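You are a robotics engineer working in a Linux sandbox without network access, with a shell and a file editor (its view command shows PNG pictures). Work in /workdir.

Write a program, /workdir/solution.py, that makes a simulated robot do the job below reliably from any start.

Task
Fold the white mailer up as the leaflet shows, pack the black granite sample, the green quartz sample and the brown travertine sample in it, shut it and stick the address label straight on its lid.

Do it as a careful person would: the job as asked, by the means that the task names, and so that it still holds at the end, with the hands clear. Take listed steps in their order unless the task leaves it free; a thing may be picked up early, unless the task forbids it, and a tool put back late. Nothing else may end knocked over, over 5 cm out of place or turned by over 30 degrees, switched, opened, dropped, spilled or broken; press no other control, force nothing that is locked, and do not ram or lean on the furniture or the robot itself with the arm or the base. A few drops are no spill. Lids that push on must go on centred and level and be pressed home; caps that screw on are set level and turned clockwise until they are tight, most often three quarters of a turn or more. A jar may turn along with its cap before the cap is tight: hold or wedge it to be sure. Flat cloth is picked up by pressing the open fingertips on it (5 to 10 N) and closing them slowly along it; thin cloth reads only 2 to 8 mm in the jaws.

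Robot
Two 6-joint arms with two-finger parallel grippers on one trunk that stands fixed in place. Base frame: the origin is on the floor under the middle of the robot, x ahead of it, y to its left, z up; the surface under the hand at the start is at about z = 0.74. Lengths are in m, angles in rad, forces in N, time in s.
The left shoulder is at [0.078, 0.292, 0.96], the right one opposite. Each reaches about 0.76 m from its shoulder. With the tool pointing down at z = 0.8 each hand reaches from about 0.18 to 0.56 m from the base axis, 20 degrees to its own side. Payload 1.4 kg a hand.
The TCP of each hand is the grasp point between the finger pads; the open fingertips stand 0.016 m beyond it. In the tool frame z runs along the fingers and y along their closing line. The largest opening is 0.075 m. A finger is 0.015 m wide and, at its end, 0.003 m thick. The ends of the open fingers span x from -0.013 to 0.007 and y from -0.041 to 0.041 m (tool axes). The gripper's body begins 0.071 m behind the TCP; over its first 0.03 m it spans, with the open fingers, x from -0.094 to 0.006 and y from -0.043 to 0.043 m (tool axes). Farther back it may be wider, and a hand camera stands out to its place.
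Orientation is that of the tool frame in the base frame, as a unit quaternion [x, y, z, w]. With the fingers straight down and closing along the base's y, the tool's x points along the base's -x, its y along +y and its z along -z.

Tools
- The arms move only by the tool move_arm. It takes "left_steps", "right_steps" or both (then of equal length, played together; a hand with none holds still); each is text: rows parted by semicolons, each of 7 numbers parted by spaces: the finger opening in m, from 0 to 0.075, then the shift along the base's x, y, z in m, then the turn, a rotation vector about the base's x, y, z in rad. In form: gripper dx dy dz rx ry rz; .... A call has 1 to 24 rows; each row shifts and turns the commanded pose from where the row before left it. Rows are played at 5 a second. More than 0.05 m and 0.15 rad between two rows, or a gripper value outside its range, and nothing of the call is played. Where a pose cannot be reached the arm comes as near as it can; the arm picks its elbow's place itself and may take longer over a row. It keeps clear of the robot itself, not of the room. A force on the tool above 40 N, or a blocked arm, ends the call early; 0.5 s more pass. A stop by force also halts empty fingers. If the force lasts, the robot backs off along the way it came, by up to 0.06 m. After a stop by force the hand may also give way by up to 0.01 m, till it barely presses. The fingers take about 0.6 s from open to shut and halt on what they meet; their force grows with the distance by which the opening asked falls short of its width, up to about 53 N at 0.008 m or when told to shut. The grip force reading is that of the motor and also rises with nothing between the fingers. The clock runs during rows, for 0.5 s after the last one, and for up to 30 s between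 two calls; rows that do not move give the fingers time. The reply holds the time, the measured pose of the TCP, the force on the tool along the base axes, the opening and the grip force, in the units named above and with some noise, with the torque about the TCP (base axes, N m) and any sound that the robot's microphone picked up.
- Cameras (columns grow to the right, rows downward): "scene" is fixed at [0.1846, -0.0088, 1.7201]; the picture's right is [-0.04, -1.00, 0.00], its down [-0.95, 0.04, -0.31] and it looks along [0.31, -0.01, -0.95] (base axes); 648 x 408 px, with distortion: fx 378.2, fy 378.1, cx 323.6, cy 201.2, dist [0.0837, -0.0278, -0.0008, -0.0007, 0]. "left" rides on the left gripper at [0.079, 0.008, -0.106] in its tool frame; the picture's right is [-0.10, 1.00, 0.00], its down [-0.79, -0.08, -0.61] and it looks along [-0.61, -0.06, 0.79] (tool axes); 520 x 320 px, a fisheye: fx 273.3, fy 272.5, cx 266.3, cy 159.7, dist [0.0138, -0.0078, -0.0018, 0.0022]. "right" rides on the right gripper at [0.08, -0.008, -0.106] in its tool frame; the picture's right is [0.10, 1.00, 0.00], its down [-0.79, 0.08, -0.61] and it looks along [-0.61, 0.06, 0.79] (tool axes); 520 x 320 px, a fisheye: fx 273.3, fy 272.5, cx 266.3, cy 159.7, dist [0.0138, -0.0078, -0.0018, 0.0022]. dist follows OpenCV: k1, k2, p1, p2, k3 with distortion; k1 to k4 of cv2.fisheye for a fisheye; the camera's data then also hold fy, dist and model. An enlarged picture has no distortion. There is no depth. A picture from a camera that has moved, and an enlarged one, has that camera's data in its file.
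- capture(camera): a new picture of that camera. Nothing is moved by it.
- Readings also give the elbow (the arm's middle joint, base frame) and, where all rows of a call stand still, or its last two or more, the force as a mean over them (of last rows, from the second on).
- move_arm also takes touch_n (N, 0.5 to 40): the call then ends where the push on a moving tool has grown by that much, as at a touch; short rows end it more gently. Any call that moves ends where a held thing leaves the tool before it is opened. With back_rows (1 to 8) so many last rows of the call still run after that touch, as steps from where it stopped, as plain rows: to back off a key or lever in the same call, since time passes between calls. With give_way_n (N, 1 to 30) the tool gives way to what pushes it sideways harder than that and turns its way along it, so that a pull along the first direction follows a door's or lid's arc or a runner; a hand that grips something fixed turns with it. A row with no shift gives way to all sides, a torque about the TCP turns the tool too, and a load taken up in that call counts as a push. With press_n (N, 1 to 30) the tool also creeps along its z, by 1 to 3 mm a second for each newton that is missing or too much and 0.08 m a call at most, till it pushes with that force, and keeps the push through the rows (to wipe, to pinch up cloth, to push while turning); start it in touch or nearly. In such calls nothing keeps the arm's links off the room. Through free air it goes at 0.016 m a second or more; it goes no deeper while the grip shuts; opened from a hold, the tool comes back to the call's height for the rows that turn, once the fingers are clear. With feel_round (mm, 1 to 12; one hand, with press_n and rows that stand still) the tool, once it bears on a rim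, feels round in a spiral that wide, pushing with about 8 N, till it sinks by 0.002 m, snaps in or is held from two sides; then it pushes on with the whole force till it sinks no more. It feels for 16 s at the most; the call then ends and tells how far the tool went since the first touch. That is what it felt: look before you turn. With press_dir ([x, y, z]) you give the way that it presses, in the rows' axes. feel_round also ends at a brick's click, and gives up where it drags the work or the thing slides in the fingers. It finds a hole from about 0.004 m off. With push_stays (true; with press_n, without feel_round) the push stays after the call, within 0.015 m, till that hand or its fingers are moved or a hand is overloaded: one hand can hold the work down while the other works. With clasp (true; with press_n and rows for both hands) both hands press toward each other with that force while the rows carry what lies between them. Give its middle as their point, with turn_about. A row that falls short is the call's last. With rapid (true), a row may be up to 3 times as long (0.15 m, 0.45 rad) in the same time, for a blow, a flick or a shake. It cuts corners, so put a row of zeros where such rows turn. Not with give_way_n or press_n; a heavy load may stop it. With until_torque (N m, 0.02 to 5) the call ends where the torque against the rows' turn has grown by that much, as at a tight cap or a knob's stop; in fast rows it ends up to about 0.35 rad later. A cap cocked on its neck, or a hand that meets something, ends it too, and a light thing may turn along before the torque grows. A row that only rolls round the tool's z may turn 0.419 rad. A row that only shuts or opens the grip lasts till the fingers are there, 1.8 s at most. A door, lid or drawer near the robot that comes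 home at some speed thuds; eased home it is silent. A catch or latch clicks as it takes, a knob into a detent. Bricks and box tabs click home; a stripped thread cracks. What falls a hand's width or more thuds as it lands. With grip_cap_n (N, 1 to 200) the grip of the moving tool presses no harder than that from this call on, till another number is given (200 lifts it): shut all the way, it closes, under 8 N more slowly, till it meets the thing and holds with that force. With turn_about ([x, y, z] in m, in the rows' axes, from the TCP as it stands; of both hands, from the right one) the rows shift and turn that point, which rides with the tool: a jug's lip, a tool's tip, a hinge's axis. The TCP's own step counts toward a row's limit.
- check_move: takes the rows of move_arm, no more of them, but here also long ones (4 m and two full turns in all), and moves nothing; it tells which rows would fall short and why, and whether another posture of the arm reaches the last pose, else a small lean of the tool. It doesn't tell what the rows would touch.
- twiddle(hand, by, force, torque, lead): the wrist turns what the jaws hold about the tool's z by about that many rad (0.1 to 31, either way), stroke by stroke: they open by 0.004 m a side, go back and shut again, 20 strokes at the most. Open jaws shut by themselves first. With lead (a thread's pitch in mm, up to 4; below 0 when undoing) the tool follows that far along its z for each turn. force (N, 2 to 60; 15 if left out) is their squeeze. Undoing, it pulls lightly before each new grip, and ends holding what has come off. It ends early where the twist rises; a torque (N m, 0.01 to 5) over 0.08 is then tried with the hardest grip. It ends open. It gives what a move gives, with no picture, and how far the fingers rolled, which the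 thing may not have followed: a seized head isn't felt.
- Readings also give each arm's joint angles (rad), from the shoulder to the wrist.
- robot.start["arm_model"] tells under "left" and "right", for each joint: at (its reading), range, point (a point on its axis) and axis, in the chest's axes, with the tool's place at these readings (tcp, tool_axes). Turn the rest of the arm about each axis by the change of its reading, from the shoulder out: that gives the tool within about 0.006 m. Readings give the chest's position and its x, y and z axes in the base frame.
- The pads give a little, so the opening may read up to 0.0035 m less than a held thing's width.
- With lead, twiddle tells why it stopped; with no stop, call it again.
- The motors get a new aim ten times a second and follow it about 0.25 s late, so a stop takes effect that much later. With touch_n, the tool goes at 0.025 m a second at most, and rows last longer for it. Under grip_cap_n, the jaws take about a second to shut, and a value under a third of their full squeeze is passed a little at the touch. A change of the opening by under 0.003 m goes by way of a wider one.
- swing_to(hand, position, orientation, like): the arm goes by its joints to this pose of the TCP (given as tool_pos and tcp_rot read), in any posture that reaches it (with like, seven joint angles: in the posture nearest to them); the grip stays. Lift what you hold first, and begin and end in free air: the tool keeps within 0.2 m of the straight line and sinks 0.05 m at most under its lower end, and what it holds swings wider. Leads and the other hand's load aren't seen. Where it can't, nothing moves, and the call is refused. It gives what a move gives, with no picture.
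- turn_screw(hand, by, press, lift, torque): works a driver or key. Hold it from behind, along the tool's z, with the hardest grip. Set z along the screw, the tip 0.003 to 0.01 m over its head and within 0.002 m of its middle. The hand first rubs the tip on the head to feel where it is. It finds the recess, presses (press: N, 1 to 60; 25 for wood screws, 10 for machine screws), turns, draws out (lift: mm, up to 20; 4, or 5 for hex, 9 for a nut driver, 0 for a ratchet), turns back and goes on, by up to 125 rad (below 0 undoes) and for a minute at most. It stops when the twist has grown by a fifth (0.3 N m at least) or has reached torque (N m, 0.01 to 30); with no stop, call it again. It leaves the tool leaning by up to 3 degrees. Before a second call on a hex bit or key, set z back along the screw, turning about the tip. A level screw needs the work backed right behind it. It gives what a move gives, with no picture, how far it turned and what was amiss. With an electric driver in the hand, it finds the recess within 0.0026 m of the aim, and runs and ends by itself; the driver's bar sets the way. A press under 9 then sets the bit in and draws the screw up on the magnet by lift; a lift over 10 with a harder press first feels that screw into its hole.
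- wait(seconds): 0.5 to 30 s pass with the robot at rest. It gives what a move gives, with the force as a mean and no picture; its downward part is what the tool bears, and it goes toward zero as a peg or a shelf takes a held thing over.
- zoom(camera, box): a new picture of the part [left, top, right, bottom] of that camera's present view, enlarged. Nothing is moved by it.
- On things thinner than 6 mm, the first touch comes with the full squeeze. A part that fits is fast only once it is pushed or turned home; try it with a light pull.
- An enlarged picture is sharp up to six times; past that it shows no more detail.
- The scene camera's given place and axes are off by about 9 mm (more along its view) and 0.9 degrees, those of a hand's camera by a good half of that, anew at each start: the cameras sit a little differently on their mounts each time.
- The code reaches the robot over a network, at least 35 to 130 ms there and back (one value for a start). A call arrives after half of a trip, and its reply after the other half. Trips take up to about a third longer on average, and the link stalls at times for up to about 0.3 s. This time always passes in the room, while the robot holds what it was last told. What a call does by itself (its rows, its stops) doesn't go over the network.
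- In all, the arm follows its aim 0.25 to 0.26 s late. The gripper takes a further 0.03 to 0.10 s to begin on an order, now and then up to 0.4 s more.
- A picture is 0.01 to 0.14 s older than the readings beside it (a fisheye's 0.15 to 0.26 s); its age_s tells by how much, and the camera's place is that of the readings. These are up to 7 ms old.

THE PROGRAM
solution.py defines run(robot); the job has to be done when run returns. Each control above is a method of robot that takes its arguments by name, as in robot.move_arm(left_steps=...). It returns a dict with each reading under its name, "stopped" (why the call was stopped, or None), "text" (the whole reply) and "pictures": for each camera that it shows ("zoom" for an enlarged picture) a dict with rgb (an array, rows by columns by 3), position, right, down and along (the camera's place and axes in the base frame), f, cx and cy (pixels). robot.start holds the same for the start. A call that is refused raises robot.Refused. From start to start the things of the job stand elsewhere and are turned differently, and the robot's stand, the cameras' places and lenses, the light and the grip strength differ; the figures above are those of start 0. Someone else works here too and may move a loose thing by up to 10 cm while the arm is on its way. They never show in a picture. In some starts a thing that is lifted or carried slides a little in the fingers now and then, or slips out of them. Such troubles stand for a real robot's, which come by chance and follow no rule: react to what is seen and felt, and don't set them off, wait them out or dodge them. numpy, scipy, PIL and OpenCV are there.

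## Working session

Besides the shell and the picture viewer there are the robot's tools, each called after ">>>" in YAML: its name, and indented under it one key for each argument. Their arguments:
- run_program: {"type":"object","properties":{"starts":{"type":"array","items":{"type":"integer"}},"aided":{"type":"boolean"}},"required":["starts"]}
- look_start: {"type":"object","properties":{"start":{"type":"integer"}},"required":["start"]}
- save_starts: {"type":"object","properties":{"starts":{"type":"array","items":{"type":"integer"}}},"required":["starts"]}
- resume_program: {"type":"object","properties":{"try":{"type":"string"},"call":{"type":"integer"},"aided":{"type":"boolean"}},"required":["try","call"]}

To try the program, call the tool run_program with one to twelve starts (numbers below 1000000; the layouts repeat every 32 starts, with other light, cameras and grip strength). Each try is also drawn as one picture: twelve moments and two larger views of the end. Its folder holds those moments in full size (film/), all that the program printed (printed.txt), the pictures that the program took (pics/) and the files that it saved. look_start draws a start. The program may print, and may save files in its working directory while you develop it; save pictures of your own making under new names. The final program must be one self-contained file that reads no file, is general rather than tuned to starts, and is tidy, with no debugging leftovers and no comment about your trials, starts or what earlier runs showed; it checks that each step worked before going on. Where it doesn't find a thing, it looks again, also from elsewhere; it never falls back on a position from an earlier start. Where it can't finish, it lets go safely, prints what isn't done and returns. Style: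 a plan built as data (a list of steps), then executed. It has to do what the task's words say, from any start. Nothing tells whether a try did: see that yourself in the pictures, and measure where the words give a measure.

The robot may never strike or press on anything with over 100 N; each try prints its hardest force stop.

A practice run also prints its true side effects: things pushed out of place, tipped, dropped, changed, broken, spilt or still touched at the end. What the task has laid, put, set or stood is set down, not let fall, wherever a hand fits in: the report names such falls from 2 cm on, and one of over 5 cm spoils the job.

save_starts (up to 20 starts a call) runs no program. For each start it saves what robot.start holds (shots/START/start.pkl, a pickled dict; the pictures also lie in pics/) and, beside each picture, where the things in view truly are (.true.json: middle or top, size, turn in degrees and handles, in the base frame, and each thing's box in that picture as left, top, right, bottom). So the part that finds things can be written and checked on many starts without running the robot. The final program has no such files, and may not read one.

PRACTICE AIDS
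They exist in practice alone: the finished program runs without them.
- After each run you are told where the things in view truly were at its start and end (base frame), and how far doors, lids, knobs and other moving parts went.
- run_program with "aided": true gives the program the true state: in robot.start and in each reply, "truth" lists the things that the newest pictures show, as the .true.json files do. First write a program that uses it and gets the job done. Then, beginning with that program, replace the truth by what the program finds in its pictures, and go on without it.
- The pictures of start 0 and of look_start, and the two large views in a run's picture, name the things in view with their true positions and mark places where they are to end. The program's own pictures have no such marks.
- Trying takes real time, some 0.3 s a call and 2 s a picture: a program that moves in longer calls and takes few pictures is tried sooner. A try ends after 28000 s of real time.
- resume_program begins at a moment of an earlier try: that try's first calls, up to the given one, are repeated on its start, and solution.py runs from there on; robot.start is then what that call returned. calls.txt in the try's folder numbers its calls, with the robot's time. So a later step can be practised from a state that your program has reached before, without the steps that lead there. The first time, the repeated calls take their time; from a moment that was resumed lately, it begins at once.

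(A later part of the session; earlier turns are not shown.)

```bash
cd /workdir && cat src/d_things.py src/e_ways.py src/f_job.py
```

```text
# ---------------------------------------------------------------- the other things on the table

STONES = ("black granite sample", "green quartz sample", "brown travertine sample")
STONE, FEEDER, LABEL = (45, 60, 16), (68, 101, 60), (56, 80, 0)
FEEDER_BEHIND, LABEL_ASIDE = 36, 18


def corners(T, size):
    return apply(T, [(u, v, z) for u, v in rectangle(*size[:2]) for z in (0, size[2])])


class Table:
    """The table's extent and what stands on it: the leaflet, the feeder with its label and the samples."""

    def __init__(self, eyes):
        self.eyes = eyes
        self.stones = {}
        picture = eyes.take()
        view = TopView(picture, (550, 0, TABLE), 560, 3)
        orange = (view.rgb[..., 0] - view.rgb[..., 2]) * view.known
        middle = np.abs(view.points - view.middle).max(-1) < 280
        wood = ndimage.binary_opening(orange > 0.65 * np.percentile(orange[middle], 96), iterations=2)
        rows, columns = (np.flatnonzero(wood.sum(axis) > 25)[[0, -1]] for axis in (1, 0))
        self.low, self.high = view.points[rows, columns, :2]
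        self.wood = np.median(self._colour(view.rgb[wood]), 0)
        white = (view.white > 0) & view.known & ~view.cover(eyes.box.faces(), 20) & (view.points[..., 0] > self.high[0] - 330)
        parts, count = ndimage.label(ndimage.binary_opening(ndimage.binary_closing(white, iterations=2), iterations=4))
        board = view.points[parts == 1 + np.argmax(np.bincount(parts.ravel(), minlength=2)[1:])] if count else np.array([(self.high[0], 0, TABLE)])
        foot = np.unique(np.round(board[board[:, 0] < board[:, 0].min() + 70] / 14), axis=0) * 14
        self.leaflet = np.vstack([foot + (z / 5, 0, z) for z in np.arange(0, 260, 20)])
        self.label = self.feeder = None
        self.see_label(picture)

    @staticmethod
    def _colour(rgb):
        red, green, blue = np.moveaxis(np.log(rgb + 12), -1, 0)
        return np.stack([(green - red) / 0.16, (blue - red) / 0.3, red / 0.7], -1)

    def room(self, points):
        """How far points lie within the table's edges."""
        return np.minimum(points[..., :2] - self.low, self.high - points[..., :2]).min(-1)

    def points(self, without=()):
        stones = [block_points(pose, STONE) for name, pose in self.stones.items() if name not in without]
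        feeder = [] if self.feeder is None else [block_points(self.feeder, FEEDER)]
        label = [] if self.label is None or "label" in without else [block_points(self.label, LABEL)]
        return np.vstack([self.leaflet, *stones, *feeder, *label])

    def find_label(self, picture=None):
        """The pose of the label on its feeder, with y toward the feeder's far end."""
        def shapes(pose):
            return [corners(pose, LABEL)], [corners(pose @ shift(0, FEEDER_BEHIND, 0), (*FEEDER[:2], 0))]

        def patterns(pose):
            label, feeder = (view.cover(shape) for shape in shapes(pose))
            return view.pattern(shapes(pose)[0], 8), (feeder & ~label) / (feeder & ~label).sum()

        height = TABLE + FEEDER[2]
        view = TopView(picture or self.eyes.take(), (550, 0, height), 480, 3)
        on_table = self.room(view.points) > -40
        pose, score = view.find([view.white * on_table, (view.light < 105) & on_table], patterns, np.arange(0, 360, 8), height)
        if score < 1.5:
            return None
        view = TopView(self.eyes.take(around=corners(pose, (110, 130, 0))), pose[:3, 3], 75, 0.6)

        def rims(pose):
            label = view.cover(shapes(pose)[0])
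            within = label & ~view.cover([corners(pose, (LABEL[0] - 5, LABEL[1] - 5, 0))])
            around = view.cover(shapes(pose)[0], 4) & ~label
            return [within / within.sum() - around / around.sum()]

        return view.find([view.white], rims, yaw_of(pose) + np.arange(-9, 10), height)[0]

    def see_label(self, picture=None):
        """Looks for the label on its feeder; True if it is there."""
        self.label = self.find_label(picture)
        if self.label is not None:
            self.feeder = self.label @ shift(0, FEEDER_BEHIND, -FEEDER[2])
        return self.label is not None

    def _strange(self, view):
        """Positive where the table does not look like wood, and zero where something else hides it."""
        strange = np.clip(np.linalg.norm(self._colour(view.rgb) - self.wood, axis=-1) * 2 - 1.7, -1, 1)
        others = self.eyes.box.faces() + [self.leaflet] + ([] if self.feeder is None else [corners(self.feeder, FEEDER)])
        others += [] if self.label is None else [corners(self.label, LABEL)]
        return strange * (self.room(view.points) > 2) * ~view.cover(others, 4)

    def _stone_near(self, picture, pose, reach, grain):
        """The pose of the sample near a pose, how clear it is, and its colour."""
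        view = TopView(picture, (*pose[:2, 3], TABLE + STONE[2]), reach, grain)
        pose, score = view.find([self._strange(view)], lambda at: [view.pattern([corners(at, STONE)], 9)], np.arange(0, 180, 3), TABLE)
        return pose, score, np.median(self._colour(view.rgb[view.cover([corners(pose, STONE)])]) - self.wood, 0)

    def find_stones(self, wanted):
        """Looks all over the table for these samples; True if each was found."""
        picture = self.eyes.take()
        view = TopView(picture, (500, 0, TABLE + STONE[2]), 480, 3)
        parts, count = ndimage.label(ndimage.binary_opening((self._strange(view) > 0) & view.known, iterations=4))
        found = [self._stone_near(picture, shift(view.points[parts == i + 1].mean(0)), 62, 1.2) for i in range(min(count, 12))]
        found = [one for i, one in enumerate(found) if all(np.linalg.norm(one[0] - other[0]) > 30 for other in found[:i])]
        found = sorted((one for one in found if one[1] > 0.9), key=lambda one: -one[1])[:len(wanted)]
        marks = {STONES[1]: lambda one: 2 * one[2][0] - one[2][1], STONES[2]: lambda one: -one[2][1], STONES[0]: lambda one: one[2][1]}
        if len(found) < len(wanted):
            return False
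        for name in (name for name in marks if name in wanted):
            self.stones[name] = found.pop(np.argmax([marks[name](one) for one in found]))[0]
        return True

    def see_stone(self, name, camera):
        """Looks closely at where a sample should be; True if it is there, or nearly."""
        pose = self.stones[name]
        picture = self.eyes.take(camera, corners(pose, (120, 130, 16)) if camera == "scene" else None)
        pose, score, _ = self._stone_near(picture, pose, 62, 1)
        if score > 0.9:
            self.stones[name] = lying(*pose[:2, 3], yaw_of(self.stones[name]) + wrap(yaw_of(pose) - yaw_of(self.stones[name]), 180), TABLE)
        return score > 0.9


# ---------------------------------------------------------------- the hands' ways
# Each is given for the right hand on a mailer at the origin; `placed` carries it over to either hand.

FLAT = Mailer(np.eye(4))
CHAIN = ("outer", "top", "inner")
CHAIN_END = 237.3
SCOOP_GAP = 60
WEIGHT, CREASE_STIFFNESS = 0.75, 570


def up(height, T):
    return shift(0, 0, height) @ T


def behind(distance, T):
    return T @ shift(0, 0, -distance)


def facing(box, hand):
    """The mailer at the origin, mirrored for the left hand, so that the hand's own side is the right one."""
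    def other_side(name):
        first = name.split()[0]
        return name.replace(first, OTHER[first]) if hand == L and first in SIDE else name

    return Mailer(np.eye(4), {other_side(name): angle for name, angle in box.angles.items()})


def placed(box, hand, poses):
    return box.pose @ sided(hand, np.array(poses))


def sliding(x, keys, rows):
    """The row for x, between rows that hold at the keys."""
    return [np.interp(x, keys, column) for column in zip(*rows)]


def scoop(inward, height, lean=12, skew=-4, swing=10, corner=-6):
    """The outer finger at the end of the flat side chain: it drags the edge up, then wriggles under it."""
    return (shift(CHAIN_END - inward, 0, height - CARD / 2) @ turn(EY, lean) @ turn(UP, swing) @ turn(EX, skew)
            @ frame((0, 0, 0), -UP, -EX) @ shift(-corner, SCOOP_GAP / 2, 0))


SCOOP_UP = [scoop(20, -1), scoop(23, 30)]
SCOOP_UNDER = [scoop(23, 30, 12, 30, 10), scoop(23, 30, 12, 30, -10), scoop(23, 30, 25, 0, -10, 6), scoop(23, 29, 45, 0, 0, 6)]
SCOOP_GRIP = [scoop(25, 26, 64, 0, 0, 6), scoop(45, 18, 64, 0, 0, 6)]


def chain_grip(bend=1.0):
    return FLAT.bent({"right outer": 8 * bend, "right top": 9 * bend, "right inner": 9 * bend}).grip("right inner", 194, 0, 180, 1)


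def chain_push(angle):
    """The outer finger behind the side chain as it stands at an angle."""
    lean, = sliding(angle, (30, 60, 102), [(50,), (40,), (10,)])
    at = (86 + 118 * np.cos(np.radians(angle)), 0, 118 * np.sin(np.radians(angle)))
    return tool(at, lean, -min(25, angle / 3), 0) @ shift(0, SCOOP_GAP / 2, 0)


EAR_LEANS = {"front": ((32, -12, -60), (25, 0, -60), (22, 18, -60)), "back": ((45, 0, -20), (38, -12, -40), (30, -25, -60))}


def ear_push(box, end, angle, behind=5):
    """A fingertip low on the back of an ear, whose wall gives a little while the ear is pushed."""
    ear, wall = "right %s ear" % end, box.angles[end]
    given = min(wall + 12, max(wall, 93))
    bent = box.bent({ear: angle, end: np.interp(angle, (0, 20, 60, 100), (wall, given, given, wall))})
    low, high = (bent.point(ear, 120, v if end == "back" else -v, -behind) for v in (57, 100))
    return tool(low + (high - low) * max((14 - low[2]) / (high[2] - low[2]), 0.2), *sliding(angle, (0, 75, 150), EAR_LEANS[end]))


def brace(wall, u=83, rise=0):
    """The jaws round both ears of a side, with the palm's edge on the front one."""
    at = FLAT.bent({"front": wall, "right front ear": 90}).point("right front ear", 92, -125.5)
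    return tool((u, at[1], at[2] + rise), 0, -45, 0) @ shift(-6, 0, 84)


def ear_grip(wall, ear=94):
    at = FLAT.bent({"back": wall, "right back ear": ear}).point("right back ear", 106, 101)
    return tool(at, 0, max(-50, -50 + (92 - wall) * 0.9), 0)


def ears_spread(angle):
    """The fingers pushing both ears in like swinging doors, and their gap."""
    sine, cosine = np.sin(np.radians(angle - 90)), np.cos(np.radians(angle - 90))
    return tool((80 - 40 * sine + 7 * cosine, 0, 42), 42, -10, 90), np.clip(2 * (54 - 40 * cosine - 6 * sine), 28, WIDE)


def roll(u, height, lean, gap=WIDE):
    """The inner finger on the side chain, which it lays over the ears and curls down inside."""
    return tool((u, -5, height), lean, -25, 0) @ shift(0, -gap / 2, 0)


ROLL_OVER = [roll(200, 85, 30), roll(125, 122, 25), roll(88, 132, 20), roll(55, 125, 20), roll(33, 106, 20), roll(22, 80, 20)]
ROLL_OUTSIDE = ROLL_OVER[0] @ shift(0, -30, 0)
CURL_GAPS = (75, 58, 44, 32, 24)
ROLL_DOWN = [roll(78 + 57 * np.cos(np.radians(angle)), 79 + 57 * np.sin(np.radians(angle)), lean, gap)
             for angle, lean, gap in zip((200, 220, 235, 248, 254), (12, 5, 0, 0, 0), CURL_GAPS)]
SIDE_SQUEEZE, SIDE_SEAT = tool((80, -5, 25), 0, -25, 0), tool((80, 6, 25), 0, -32, 0)
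SIDE_GRIP = tool((80, -12, 45), 0, -32, 0)
BASE_HOLDS = [tool((u, v, CARD / 2), out, ahead, spin) for u, v in ((15, 0), (35, 0), (30, -10))
              for out in (15, 25, 35) for ahead in (-25, -12, 0) for spin in (30, 50, 70, 90)]


def stone_grip(lean=30, short=3):
    """The jaws across a sample whose foot is at the origin."""
    return tool((0, -short, 0), 0, -lean, 0)


def flap_grip(box, angle):
    return box.bent({"lid": 0, "flap": angle}).grip("flap", 42, 268, 215, 1)


def wing_grip(box, wing, lid, slant):
    return box.bent({"right wing": wing, "lid": lid}).grip("right wing", 116.3, 204.5, 180 + slant, 1)


def lid_push(box, lid, behind=6):
    at = box.bent({"lid": lid}).point("lid", 0, np.interp(lid, (40, 62), (214.5, 202.5)), -behind)
    return tool(at, 45, -12, 0)


def flap_push(box, lid, flap, along, tilt):
    """The fingers' flank on the flap's end, `along` from their tips; below zero, the tips that far up the flap."""
    at = box.bent({"lid": lid, "flap": flap}).point("flap", 2, 301 + min(along, 0), -2)
    slope = np.radians(45 + tilt)
    return tool(at - max(along, 0) * np.array([0, np.cos(slope), np.sin(slope)]), 10, -tilt, 0) @ shift(6, 0, 0)


FLAP_FOLD = ((38, 50, 22, 5), (38, 66, 20, 5), (38, 80, 15, 5), (38, 95, 8, 12), (39, 107, 0, 23), (40, 118, -5, 36))
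SHOEHORN = tool((2, -37, 91), 14, -50, 0) @ shift(6, 0, 0)


def label_pinch(height, pitch, flip, slant=0, along=-27):
    """The jaws above and below the near end of a label whose middle is at the origin."""
    return shift(0, along, height) @ turn(UP, slant) @ frame((0, 0, 0), EY - UP * np.tan(np.radians(pitch)), flip * UP)


def carried(hand, poses):
    """The carrying hand's poses for poses of an unbent mailer in the room, given for the right hand."""
    mirror = np.diag([1, SIDE[hand], 1, 1.0]) @ np.array(poses) @ np.diag([SIDE[hand], 1, 1, 1.0])
    return mirror @ sided(hand, chain_grip(0))


def hanging(box, hand, grip):
    """The mailer as it hangs from a hand on its side chain, whose creases give under its weight."""
    def held(box):
        return box.at(grip @ inverse(sided(hand, facing(box, hand).grip("right inner", 194, 0, 180, 1))))

    weight = WEIGHT / len(box.points())
    for _ in range(4):
        box, angles = held(box), {}
        for crease in (hand + " " + name for name in CHAIN):
            levers = box.points([name for name in PANELS if hangs_on(name, crease)]) - box.point(crease, *PANELS[crease][1])
            moment = weight * np.cross(levers.sum(0), UP) @ box.pose[:3, 1] * -SIDE[hand]
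            angles[crease] = np.degrees(moment / CREASE_STIFFNESS)
        box = box.bent(angles)
    return held(box)


def twist(share):
    """How the mailer is tipped back in the air while the other hand folds its front wall."""
    return posed(*sliding(share, (0, 0.25, 0.5, 0.75, 1), ((456, 1, 1020, -140, -18, -6), (441, 25, 1028, -131, 1, -2),
                 (422, 43, 1021, -121, 20, -1), (409, 51, 1001, -112, 40, -4), (411, 50, 977, -103, 59, -10))))


def front_grip(box):
    return box.grip("front", 50, -96, 90, -1)


def toppled(ahead, height, yaw, slope, pitch):
    """The base tipped forward about the back wall's crease, while the lid bears on the table."""
    return lying(ahead, 0, yaw, TABLE + height) @ turn(EY, -slope) @ turn(EX, pitch) @ shift(0, -54, 0)


TOPPLE = [toppled(*row) for row in ((50, 270, -94, 20, -45), (35, 170, -91, 16, -50), (10, 100, -89, 12, -58), (0, 70, -87, 10, -75),
                                    (0, 55, -86, 8, -95), (0, 45, -86, 8, -115), (0, 45, -86, 8, -135), (0, 45, -86, 8, -145))]
RIGHTING = [toppled(*row) for row in ((0, 50, -86, 8, -115), (0, 60, -86, 10, -90), (0, 110, -88, 14, -70), (20, 200, -94, 18, -40))]


# ---------------------------------------------------------------- what all steps use

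REST = {hand: frame((290, -400 * side, 920), -UP, EY) for hand, side in SIDE.items()}
NOTHING = np.array([[2000.0, 0, 0]])


def require(condition, what):
    if not condition:
        raise Trouble(what)


class Job:
    """The arms, the eyes, what is known of the table and the places chosen for the work."""

    def __init__(self, robot):
        self.arms = Arms(robot)
        self.eyes = Eyes(robot, self.arms)
        self.table = None
        self.places = {}
        self.carrier = self.tucker = R
        self.holder = (None, None)
        self.slide, self.needed = [], None
        self.locked, self.packed = [], []

    @property
    def box(self):
        return self.eyes.box

    def on(self, hand, poses):
        return placed(self.box, hand, poses)

    def seen_by(self, hand):
        return facing(self.box, hand)

    def things(self, without=()):
        return np.vstack([self.box.points(without), self.table.points(without)]) if self.table else NOTHING

    def travel(self, hand, T, gap=None, without=(), bulk=0):
        self.arms.travel(hand, T, self.things(without), gap, bulk)

    def rest(self, *hands):
        for hand in hands:
            if hand == self.holder[0]:
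                self.release()
            if np.abs(between(self.arms.pose(hand), REST[hand])).max() > 25:
                self.travel(hand, REST[hand])

    def look(self, *hands, **doubts):
        """Finds the mailer again; a hand that holds it off its middle tilts it a little."""
        doubts = {"tilt": 0.3 if self.holder[1] in (None, "base") else 2, **doubts}
        require(self.eyes.look(*hands, **doubts), "the mailer is not in sight")

    def approach(self, hand, T, gap, without=(), bulk=0, **doubts):
        """Takes a hand to a pose that is given for the mailer, and makes sure from there that the mailer has stayed."""
        for _ in range(4):
            goal = self.on(hand, T)
            self.travel(hand, goal, gap, without, bulk)
            self.look(hand, **doubts)
            if np.abs(between(goal, self.on(hand, T))).max() < 15:
                return self.arms.settle({hand: self.on(hand, T)})
        raise Trouble("the mailer does not stay in place")

    def release(self):
        """Takes off the hand that holds the mailer down."""
        (hand, hold), self.holder = self.holder, (None, None)
        if hold == "base":
            self.arms.lift(hand, 100)
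        elif hold:
            self.arms.jaws(hand, 34)
            self.arms.go(hand, behind(30, self.arms.aim[hand]), up(70, behind(45, self.arms.aim[hand])))


def viewpoints(job, hand):
    """Varied poses of a hand from which its camera sees much of the mailer."""
    rng, points, room = np.random.default_rng(1), job.box.points()[::8], Room(job.things())
    middle = Mailer(lying(*np.clip(points.mean(0)[:2] - (50, 0), (340, -70), (430, 70)), -90))
    poses = placed(middle, hand, [tool(row[:3], *row[3:]) for row in rng.uniform((-60, -100, 90, -10, -65, -80), (160, 120, 190, 65, 15, 110), (600, 6))])
    q, spare = joints_for(hand, poses)
    sights = np.array([apply(inverse(T @ job.eyes.mount[hand]), points) for T in poses])
    share = np.mean((np.abs(sights[..., 0]) < sights[..., 2]) & (np.abs(sights[..., 1] / sights[..., 2] + 0.15) < 0.45), 1)
    good = np.flatnonzero((spare > 7) & (share > 0.35) & (room.clearance(balls_at(hand, q, WIDE)).min(1) > 35))
    require(len(good) > 7, "the %s camera has no view of the mailer" % hand)
    chosen = [good[np.argmax(share[good])]]
    while len(chosen) < 7:
        chosen.append(good[np.linalg.norm(q[good, None] - q[chosen], axis=2).min(1).argmax()])
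    for i in range(1, len(chosen)):
        chosen[i:] = sorted(chosen[i:], key=lambda k: np.linalg.norm(q[k] - q[chosen[i - 1]]))
    return poses[chosen]


def survey(job):
    """Finds the mailer and the other things."""
    job.rest(L, R)
    if job.table is None:
        job.eyes.search(np.arange(0, 360, 5))
    job.look(creep=0)
    job.table = Table(job.eyes)
    require(job.table.label is not None, "the label is not in sight")
    require(job.table.find_stones(STONES), "a sample is not in sight")


def align(job, hand):
    """Learns by its camera where a hand truly is."""
    pictures = []
    for T in viewpoints(job, hand):
        job.travel(hand, T, WIDE)
        if job.eyes.look(hand, slide=4, creep=0):
            pictures += job.eyes.pictures
    job.rest(hand)
    require(len(pictures) > 4, "the %s camera does not show the mailer" % hand)
    job.eyes.learn_fingertips(hand, pictures)
```

```bash
cd /workdir && cat src/g_places.py src/h_stones.py src/y_plan.py; cat dev/h.py dev/n.py lg.sh
```

```text
# ---------------------------------------------------------------- where to work

STANDING = {"front": 77, "back": 60}
BOXED = FLAT.bent({**{name: 90 for name in CREASES if "wing" not in name}, "lid": 0, "flap": 0})
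WING_SLANTS = (56, 42)


def grid(xs, ys, yaws, z=TABLE + CARD / 2):
    return np.array([lying(x, y, yaw, z) for x in xs for y in ys for yaw in yaws])


def moved(places, points):
    return points @ np.swapaxes(places[:, :3, :3], 1, 2) + places[:, None, :3, 3]


def apart(A, B):
    """How far a mailer has to go from one pose to another."""
    return np.linalg.norm((A - B)[..., :2, 3], axis=-1) + 170 * np.linalg.norm((A - B)[..., :2, 0], axis=-1)


def over_stones(balls, radii, middles):
    """The free space between balls and samples that lie at these spots."""
    low = (balls[..., 2] - radii < TABLE + STONE[2] + 25).reshape(-1, len(radii)).any(0)
    balls, radii = balls[..., None, low, :], radii[low]
    beside = np.linalg.norm(balls[..., :2] - middles[:, None], axis=-1) - np.hypot(*STONE[:2]) / 2
    return (np.hypot(np.maximum(beside, 0), np.maximum(balls[..., 2] - TABLE - STONE[2], 0)) - radii).min(-1, initial=99)


class Work:
    """A piece of work at the origin: points that the card sweeps, points that need the table, and poses of the hands."""

    def __init__(self, card, feet, ways):
        self.card, self.feet, self.ways = card, np.array(feet, float), [(hand, np.array(poses)) for hand, poses in ways]

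    def sweep(self, places):
        """The balls that cover the card and the arms at these places, and their radii."""
        arms = [balls_at(hand, joints_for(hand, places[:, None] @ poses)[0], SCOOP_GAP).reshape(len(places), -1, 3) for hand, poses in self.ways]
        return (np.concatenate([moved(places, self.card)] + arms, 1),
                np.r_[np.zeros(len(self.card)), np.tile(RADII, sum(len(poses) for _, poses in self.ways))])

    def ease(self, job, places):
        """How well the work fits at these places; samples that are in its way count against it."""
        spare = np.min([job.arms.spare(hand, places[:, None] @ poses).min(1) for hand, poses in self.ways], 0)
        ease = np.minimum(spare, job.table.room(moved(places, self.feet)).min(1) / 2)
        tree = cKDTree(job.table.points(without=STONES))
        stones = np.array([pose[:2, 3] for pose in job.table.stones.values()]).reshape(-1, 2)
        in_way = np.full(len(places), 30)
        for part in np.array_split(np.flatnonzero(ease > min(ease.max(), 8) - 8), 1 + len(places) // 40):
            if len(part):
                balls, radii = self.sweep(places[part])
                free = np.minimum(tree.query(balls, distance_upper_bound=80)[0] - 6, before_chest(balls) + radii / 3) - radii
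                ease[part] = np.minimum(ease[part], free.min(1) * 0.8)
                in_way[part] = (over_stones(balls, radii, stones) < 10).sum(1)
        return np.minimum(ease, 8) + np.minimum(ease, 20) / 5 - 1.2 * in_way

    def best(self, job, places, costs=0):
        scores = self.ease(job, places) - costs
        return places[scores.argmax()], scores.max()


def piled(box, heights, step=5):
    return np.vstack([box.points()[::step] + UP * height for height in heights])


def taking_up(hand):
    poses = [scoop(-14, 60), scoop(-14, 0), *SCOOP_UP, *SCOOP_UNDER, *SCOOP_GRIP, chain_grip(), up(130, chain_grip()), up(270, chain_grip())]
    return Work(piled(FLAT, (0, 60), 3), [(-40 * SIDE[hand], 20, 0), (130 * SIDE[hand], 20, 0)], [(hand, sided(hand, np.array(poses)))])


def twisting(hand):
    shares, other = np.linspace(0, 1, 5), OTHER[hand]
    grips = carried(hand, [twist(share) for share in shares])
    boxes = [hanging(FLAT.bent({"front": 135 * share}), hand, grip) for share, grip in zip(shares, grips)]
    fronts = [placed(box, other, front_grip(facing(box, other))) for box in boxes]
    return Work(np.vstack([box.points()[::5] for box in boxes]), [(500, 0, 0)], [(hand, grips), (other, [behind(70, fronts[0])] + fronts)])


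def toppling(hand):
    def bearing(pose):
        pitch, height = np.degrees(np.arctan2(-pose[2, 1], pose[2, 2])), apply(pose, (0, 54, 0))[2] - TABLE
        return Mailer(pose, {"front": 77, "back": max(0, pitch - np.degrees(np.arcsin(min(height / 247, 1))))}).points()[::4]

    card = [bearing(pose) * (1, SIDE[hand], 1) for pose in TOPPLE[1:] + RIGHTING]
    card += [hanging(FLAT.bent({"front": 77}), hand, grip).points()[::4] for grip in carried(hand, [TOPPLE[0], RIGHTING[-1]])]
    return Work(np.vstack(card), [(x, y, 0) for x in (150, 250) for y in (-60, 60)], [(hand, carried(hand, TOPPLE + RIGHTING))])


def folding_sides(carrier):
    box = FLAT.bent(STANDING)
    both = [ear_push(box, end, angle) for end in EAR_LEANS for angle in (0, 75, 145)]
    both += [scoop(-14, 0), *SCOOP_UNDER, chain_push(30), chain_push(90), behind(70, ROLL_OUTSIDE), ROLL_OUTSIDE, *ROLL_OVER[1::2], SIDE_SEAT]
    own = {R: [ear_grip(60), ear_grip(97)], L: [brace(73), brace(93), ears_spread(50)[0], ears_spread(160)[0]]}
    own[carrier] += [chain_grip(), behind(55, chain_grip())]
    return Work(piled(box, (0, 60), 3), along_outline(rectangle(150, 80), 200), [(hand, sided(hand, np.array(both + own[hand]))) for hand in SIDE])


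def shutting(tucker):
    own = {tucker: [flap_grip(BOXED, 0), flap_grip(BOXED, 66), SHOEHORN], OTHER[tucker]: [lid_push(BOXED, 38), lid_push(BOXED, 90)]}
    for hand, slant in zip(own, WING_SLANTS):
        own[hand] += [wing_grip(BOXED, wing, lid, slant) for wing, lid in ((0, 0), (94, 0), (94, 40))]
    return Work(BOXED.points()[::3], along_outline(rectangle(150, 80), 200), [(hand, sided(hand, np.array(poses))) for hand, poses in own.items()])


def shutting_place(tucker):
    return lying(400, -60 * SIDE[tucker], -90 - 3 * SIDE[tucker])


def slide_way(job, goal):
    """Poses through which the flat blank slides to a goal clear of the feeder and the leaflet, with the points that it sweeps."""
    start, tree, rim = job.box.pose, cKDTree(job.table.points(without=STONES)), FLAT.points()[::3]
    wanted = min(18, tree.query(moved(np.array([start, goal]), rim))[0].min() - 4)
    vias = np.r_[[goal], grid(np.arange(300, 481, 30), np.arange(-90, 151, 30), [yaw_of(blend(start, goal, share)) for share in (0, 0.5, 1)])]
    vias = vias[tree.query(moved(vias, rim), distance_upper_bound=20)[0].min(1) > wanted]
    for via in vias[np.argsort(apart(start, vias) + 1.1 * apart(vias, goal))[:30]]:
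        steps = [blend(a, b, share) for a, b in ((start, via), (via, goal)) for share in np.linspace(0, 1, 2 + int(apart(a, b) / 20))]
        swept = moved(np.array(steps), rim).reshape(-1, 3)
        if tree.query(swept, distance_upper_bound=20)[0].min() > wanted:
            return [via, goal], swept
    return None, None


def choose_places(job):
    """Settles which hand carries the blank, and where it is taken up, folded and set down."""
    options = []
    for hand in SIDE:
        starts = np.r_[[job.box.pose], grid(np.r_[330:371:10, 390:471:20], np.arange(-90, 151, 30), np.arange(-114, -71, 6))]
        far = apart(starts, job.box.pose)
        scores = taking_up(hand).ease(job, starts) - np.where(far > 1, 3 + far / 100, 0)
        for i in np.argsort(-scores)[:8]:
            slide, swept = slide_way(job, starts[i]) if i else ([], NOTHING)
            if slide is not None:
                break
        else:
            continue
        sides = grid(np.arange(345, 451, 15), np.arange(-75, 151, 15), (-100, -95, -90, -85))
        drift = np.min([apart(sides, shift(-15, 0, 0) @ shutting_place(tucker)) for tucker in SIDE], 0)
        works = {"start": (taking_up(hand), starts[i], scores[i])}
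        for name, work, places, costs in (
                ("twist", twisting(hand), grid((20, 0, -20, -40), (0, -40, 40), [0], 30), 0),
                ("topple", toppling(hand), grid(np.arange(310, 441, 15), SIDE[hand] * np.arange(-60, 91, 15), SIDE[hand] * np.arange(-20, 6, 4), 0), 0),
                ("sides", folding_sides(hand), sides, drift / 60)):
            works[name] = (work, *work.best(job, places, costs))
        scores = [score for _, _, score in works.values()]
        options.append((min(scores) + np.mean(scores), hand, slide, swept, works))
    require(options, "there is no room to work in")
    _, job.carrier, job.slide, swept, works = max(options, key=lambda option: option[0])
    job.places = {name: place for name, (_, place, _) in works.items()}
    sweeps = [work.sweep(place[None]) for work, place, _ in works.values()] + [(swept[None], np.zeros(len(swept)))]
    job.needed = np.concatenate([balls[0] for balls, _ in sweeps]), np.concatenate([radii for _, radii in sweeps])
    return options


# ---------------------------------------------------------------- moving the samples

PACKING = ((30, 3),)
ANY_LEAN = ((30, 3), (15, 2), (0, 0), (40, 5), (46, 15))


def raised(points):
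    return points[points[:, 2] > TABLE + 2 * CARD]


def grip_ease(job, hand, name, poses, gap):
    """How well a hand can come down to these poses at a sample."""
    spare = np.minimum(job.arms.spare(hand, poses), job.arms.spare(hand, up(100, poses)))
    room = Room(raised(job.things(without=[name])), floor=0)
    return np.minimum(spare, 4 + room.clearance(balls_at(hand, joints_for(hand, poses)[0], gap)).min(-1))


def stone_hold(job, name, leans):
    """The best way to grip a sample: its ease, the hand, the turn from the sample, the grip and the width."""
    options = []
    for hand in SIDE:
        for yaw in (0, 90, 180, 270):
            width = STONE[yaw // 90 % 2]
            for lean, short in leans:
                grip = stone_grip(lean, short)
                ease = grip_ease(job, hand, name, job.table.stones[name] @ turn(UP, yaw) @ grip, min(WIDE, width + 25))
                options.append((min(ease, 9) - (width - STONE[0]) / 5 - abs(lean - 30) / 10 + ease / 50, ease, hand, yaw, grip, width))
    return max(options, key=lambda option: option[0])[1:]


def find_stone(job, name):
    """Makes sure where a sample lies, if need be by looking all over the table."""
    if not job.table.see_stone(name, "scene"):
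        job.rest(L, R)
        job.look()
        require(job.table.find_stones([other for other in STONES if other not in job.packed]), "the %s is not in sight" % name)


def pick_stone(job, name, leans):
    """Lifts a sample; returns the hand, the turn from the sample, the grip and the width."""
    arms, stones = job.arms, job.table.stones
    for _ in range(4):
        ease, hand, yaw, grip, width = stone_hold(job, name, leans)
        require(ease > -2, "the %s cannot be gripped" % name)
        before = stones[name]
        job.rest(OTHER[hand])
        job.travel(hand, behind(70, before @ turn(UP, yaw) @ grip), min(WIDE, width + 25))
        if not job.table.see_stone(name, hand):
            job.rest(hand)
            find_stone(job, name)
        elif apart(stones[name], before) < 45:
            break
    else:
        raise Trouble("the %s does not stay in place" % name)
    T = stones[name] @ turn(UP, yaw) @ grip
    arms.go(hand, up(26, T))
    arms.settle({hand: up(22, T)})
    arms.touch(hand, 30, 6)
    require((arms.pose(hand) - T)[2, 3] < 8, "a finger has come down on the %s" % name)
    arms.lift(hand, 2)
    arms.grip(hand, width - 5, width + 4, "the " + name)
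    arms.carrying = True
    arms.lift(hand, 110)
    return hand, yaw, grip, width


def set_stone(job, hand, T, width):
    """Lowers the sample from above a pose till it bears on something, and lets go."""
    arms = job.arms
    above = arms.aim[hand]
    arms.go(hand, up(14, T))
    arms.settle({hand: up(12, T)})
    require(arms.touch(hand, 45, 6), "the sample does not come to rest")
    arms.carrying = False
    arms.jaws(hand, min(WIDE, width + 11))
    arms.go(hand, shift(0, 0, above[2, 3] - arms.aim[hand][2, 3]) @ arms.aim[hand])


def park_stone(job, name):
    """Lays a sample where it is out of the work's way and easy to take again."""
    hand, yaw, grip, width = pick_stone(job, name, ANY_LEAN)
    spots = np.mgrid[215:680:12, -460:480:12].reshape(2, -1).T
    spots = spots[(job.table.room(spots) > 30) & (SIDE[hand] * spots[:, 1] < 60)]
    near = cKDTree(job.things(without=[name])[:, :2]).query(spots)[0]
    spots, near = spots[near > 50], near[near > 50]
    poses = np.array([lying(x, y, np.degrees(np.arctan2(y - SHOULDER[hand][1], x - SHOULDER[hand][0])) - 90, TABLE) for x, y in spots])
    ease = np.minimum(grip_ease(job, hand, name, poses @ grip, 70), grip_ease(job, hand, name, poses @ stone_grip(), 70))
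    free = np.concatenate([over_stones(*job.needed, part) for part in np.array_split(spots, 20)])
    score = np.min([ease, free / 2 + 2, job.table.room(spots) / 2 - 15, np.full(len(spots), 11)], 0)
    spot = poses[np.argmax(score - np.linalg.norm(spots - job.table.stones[name][:2, 3], axis=1) / 200)]
    job.travel(hand, up(100, spot @ grip), without=[name], bulk=25)
    set_stone(job, hand, spot @ grip, width)
    job.table.stones[name] = spot @ turn(UP, -yaw)


def clear_stones(job):
    """Moves the samples that lie in the way of the folding."""
    for name in STONES:
        if over_stones(*job.needed, job.table.stones[name][None, :2, 3])[0] < 4:
            find_stone(job, name)
            park_stone(job, name)


def pack_stone(job, name):
    """Lays a sample in the middle of the mailer, on those that are in it already."""
    job.release()
    find_stone(job, name)
    if stone_hold(job, name, PACKING)[0] < 3:
        park_stone(job, name)
    hand, _, grip, width = pick_stone(job, name, PACKING)
    level = CARD / 2 + STONE[2] * len(job.packed)
    job.approach(hand, shift(0, -8, 115) @ grip, 0, without=[name], bulk=22)
    set_stone(job, hand, job.on(hand, shift(0, 2, level) @ grip), width)
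    job.packed.append(name)
    del job.table.stones[name]


# ---------------------------------------------------------------- the plan

PLAN = [
    ("find the things on the table", survey),
    ("align the left hand", align, L),
    ("align the right hand", align, R),
    ("find the things again", survey),
    ("choose where to work", choose_places),
    ("move samples out of the way", clear_stones),
    ("slide the blank into reach", slide_blank),
    ("fold the front and the back wall up", fold_ends),
    ("fold the left front ear in", fold_ear, L, "front"),
    ("fold the left back ear in", fold_ear, L, "back"),
    ("fold the right front ear in", fold_ear, R, "front"),
    ("fold the right back ear in", fold_ear, R, "back"),
    ("raise the right side", raise_side, R),
    ("lock the right side", lock_side, R),
    ("square the left ears", spread_ears, L),
    ("raise the left side", raise_side, L),
    ("lock the left side", lock_side, L),
    *[("pack the " + name, pack_stone, name) for name in STONES],
    ("set the box straight", place_box),
    ("crease the flap", crease_flap),
    ("shut the lid", shut_lid),
    ("stick the label on", stick_label),
]
import sys; sys.path.insert(0,'/workdir/dev')
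from n import *
import n as N, os, traceback
class Counted:
    def __init__(s,r): s.r=r; s.n=0; s.start=r.start; s.Refused=r.Refused; s.T=Truth(); s.M=None; s.t=r.start.get('time_s',0)
    def __getattr__(s,name):
        f=getattr(s.r,name)
        def call(**k):
            s.n+=1; out=f(**k); s.t=out.get('time_s',s.t)
            if out.get('truth'):
                try: s.M=s.T(out)
                except Exception: pass
            return out
        return call
G={}
def log(*x): print('[%d %.0fs]'%(G['r'].n,G['r'].t),*x)
def angs(M,seen=None): return ' '.join('%s=%.0f%s'%(sh(k),v,'' if seen is None or k in seen else '?') for k,v in M.angles.items() if abs(v)>1.5)
def truth(tag=''):
    r=G['r']
    if r.M is not None: log('  T',tag,f1(r.M.pose[:3,3]),f1(euler(r.M.pose)),angs(r.M,r.T.seen))
def hand(h,tag=''):
    a=G['job'].arms; P=a.pose(h); log('  ',tag,h[0].upper(),f1(P[:3,3]),'d',f1(between(a.aim[h],P)),'F',f1(a.force(h)),'g%.1f'%a.opening(h))
_look=Eyes.look
def look(s,*hands,**k):
    t0=time.process_time(); ok=_look(s,*hands,**k); r=G['r']; B=s.box
    if r.M is not None:
        bad=' '.join('%s:%+.0f%s'%(sh(c),B.angles[c]-r.M.angles[c],'' if c in r.T.seen else '?') for c in CREASES if abs(B.angles[c]-r.M.angles[c])>3.5)
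        log('look',''.join(h[0] for h in hands),'%.2f'%s.support,'' if ok else 'FAILED',f1([*r.M.pose[:2,3],yaw_of(r.M.pose)]),angs(r.M),'| err',f1(between(r.M.pose,B.pose)[[0,1,5]]),bad,'%.1fs'%(time.process_time()-t0))
    else: log('look',''.join(h[0] for h in hands),'%.2f'%s.support,'' if ok else 'FAILED',f1([*B.pose[:2,3],yaw_of(B.pose)]),angs(B))
    return ok
Eyes.look=look
_see=Table.see_stone
def see(s,name,cam):
    ok=_see(s,name,cam); t=G['r'].T.things.get(name); P=s.stones[name]
    log('stone',name[:5],cam,ok,f1(P[:2,3]),'' if t is None else 'err'+f1([*(P[:2,3]-1000*np.array(t['centre'][:2])),wrap(yaw_of(P)-t['yaw'],180)])); return ok
Table.see_stone=see
_cp=N.choose_places
def choose_places(job):
    opts=_cp(job); t=job.table; log('table',f1(t.low),f1(t.high),'leaflet',int(t.leaflet[:,0].min()),'carrier',job.carrier,'stones',f1(over_stones(*job.needed,np.array([p[:2,3] for p in t.stones.values()]))))
    for sc,h,slide,_,works in opts:
        if h==job.carrier: log('     ',len(slide) and f1([*slide[0][:2,3],yaw_of(slide[0])]),*['%s%s%.0f'%(n,f1([*p[:2,3],yaw_of(p)]),s) for n,(w,p,s) in works.items()])
PLAN[:]=[(p[0],choose_places) if p[1] is _cp else p for p in PLAN]
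def trace():
    _move=Arms.move
    def move(s,paths,*x,**k):
        try: return _move(s,paths,*x,**k)
        finally:
            if G.get('trace'):
                for h in paths: hand(h)
                truth()
    Arms.move=move
trace()
def save(job,r,i):
    job.arms.wait(0.5); keep=(job.arms.robot,job.eyes.robot,job.eyes.pictures); job.arms.robot=job.eyes.robot=None; job.eyes.pictures=[]
    rep=job.arms.reply; key=[rep['time_s'],*rep['left_tool_pos'],*rep['right_tool_pos']]
    pickle.dump(dict(job=job,n=r.n,i=i,T=r.T,M=r.M),open('ck_%02d.pkl'%i,'wb')); open('keys.txt','a').write(json.dumps([i,r.n,key])+'\n')
    job.arms.robot,job.eyes.robot,job.eyes.pictures=keep
def load(r):
    s=r.start; key=np.array([s['time_s'],*s['left_tool_pos'],*s['right_tool_pos']]); best=(1e9,)
    for f in glob.glob('/workdir/runs/*/keys.txt'):
        for l in open(f):
            i,n,k=json.loads(l); d=np.abs((np.array(k)-key)*[.01,1,1,1,1,1,1]).sum()
            if d<best[0]: best=(d,os.path.dirname(f)+'/ck_%02d.pkl'%i)
    print('resume',best); c=pickle.load(open(best[1],'rb')); job=c['job']; job.arms.robot=job.eyes.robot=r; job.arms.reply=s; r.n=c['n']; r.T=c['T']; r.M=c['M']
    return job,c['i']
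def runner(plan,upto=None,tries=1,traced=()):
    def run(robot):
        sys.stdout=open('log.txt','w',buffering=1); r=Counted(robot); G['r']=r; first=0
        if r.t>0.2: job,first=load(r)
        else:
            job=Job(r)
            if 'truth' in r.start: r.M=r.T(r.start)
        G['job']=job
        for i,(what,action,*args) in list(enumerate(plan))[first:upto]:
            G['trace']=i in traced
            for k in range(tries):
                log('==',i,what)
                try: action(job,*args); break
                except Exception as e:
                    log('TROUBLE',repr(e),[ '%s:%d'%(f.name,f.lineno) for f in traceback.extract_tb(e.__traceback__)[1:]]); hand(L); hand(R); truth()
                    print(*[l[:300] for l in job.arms.reply['text'].split('\n') if 'reach' in l],sep='\n')
                    if not isinstance(e,(Trouble,r.Refused)) or k==tries-1: r.capture(camera='scene'); return
                    recover(job)
            else: return
            save(job,r,i+1); log('ck',i+1)
    return run
import sys,glob,pickle,json,time
for _f in sorted(glob.glob('/workdir/src/[a-y]_*.py')): exec(compile(open(_f).read(),_f,'exec'))
np.set_printoptions(precision=1,suppress=True,linewidth=200)
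_s=open('/workdir/dev/aid.py').read(); _s=_s[_s.index('NAMES='):].replace('def posed','def _posed')
exec(_s)
BOXED_={'front':85,'back':88,'right front ear':90,'right back ear':90,'left front ear':90,'left back ear':90,'right outer':90,'right top':88,'right inner':92,'left outer':90,'left top':93,'left inner':86}
def down(x,y,z): return frame((x,y,z),-UP,EY)
#!/bin/bash
# lg.sh [run number] [start] [tail lines]
N=${1:-$(ls /workdir/runs | tail -1 | cut -c1-3)}
for R in /workdir/runs/${N}_start${2:-*}; do echo "#### $R"; tail -n ${3:-400} $R/log.txt | cut -c1-${W:-210}; done; date
```

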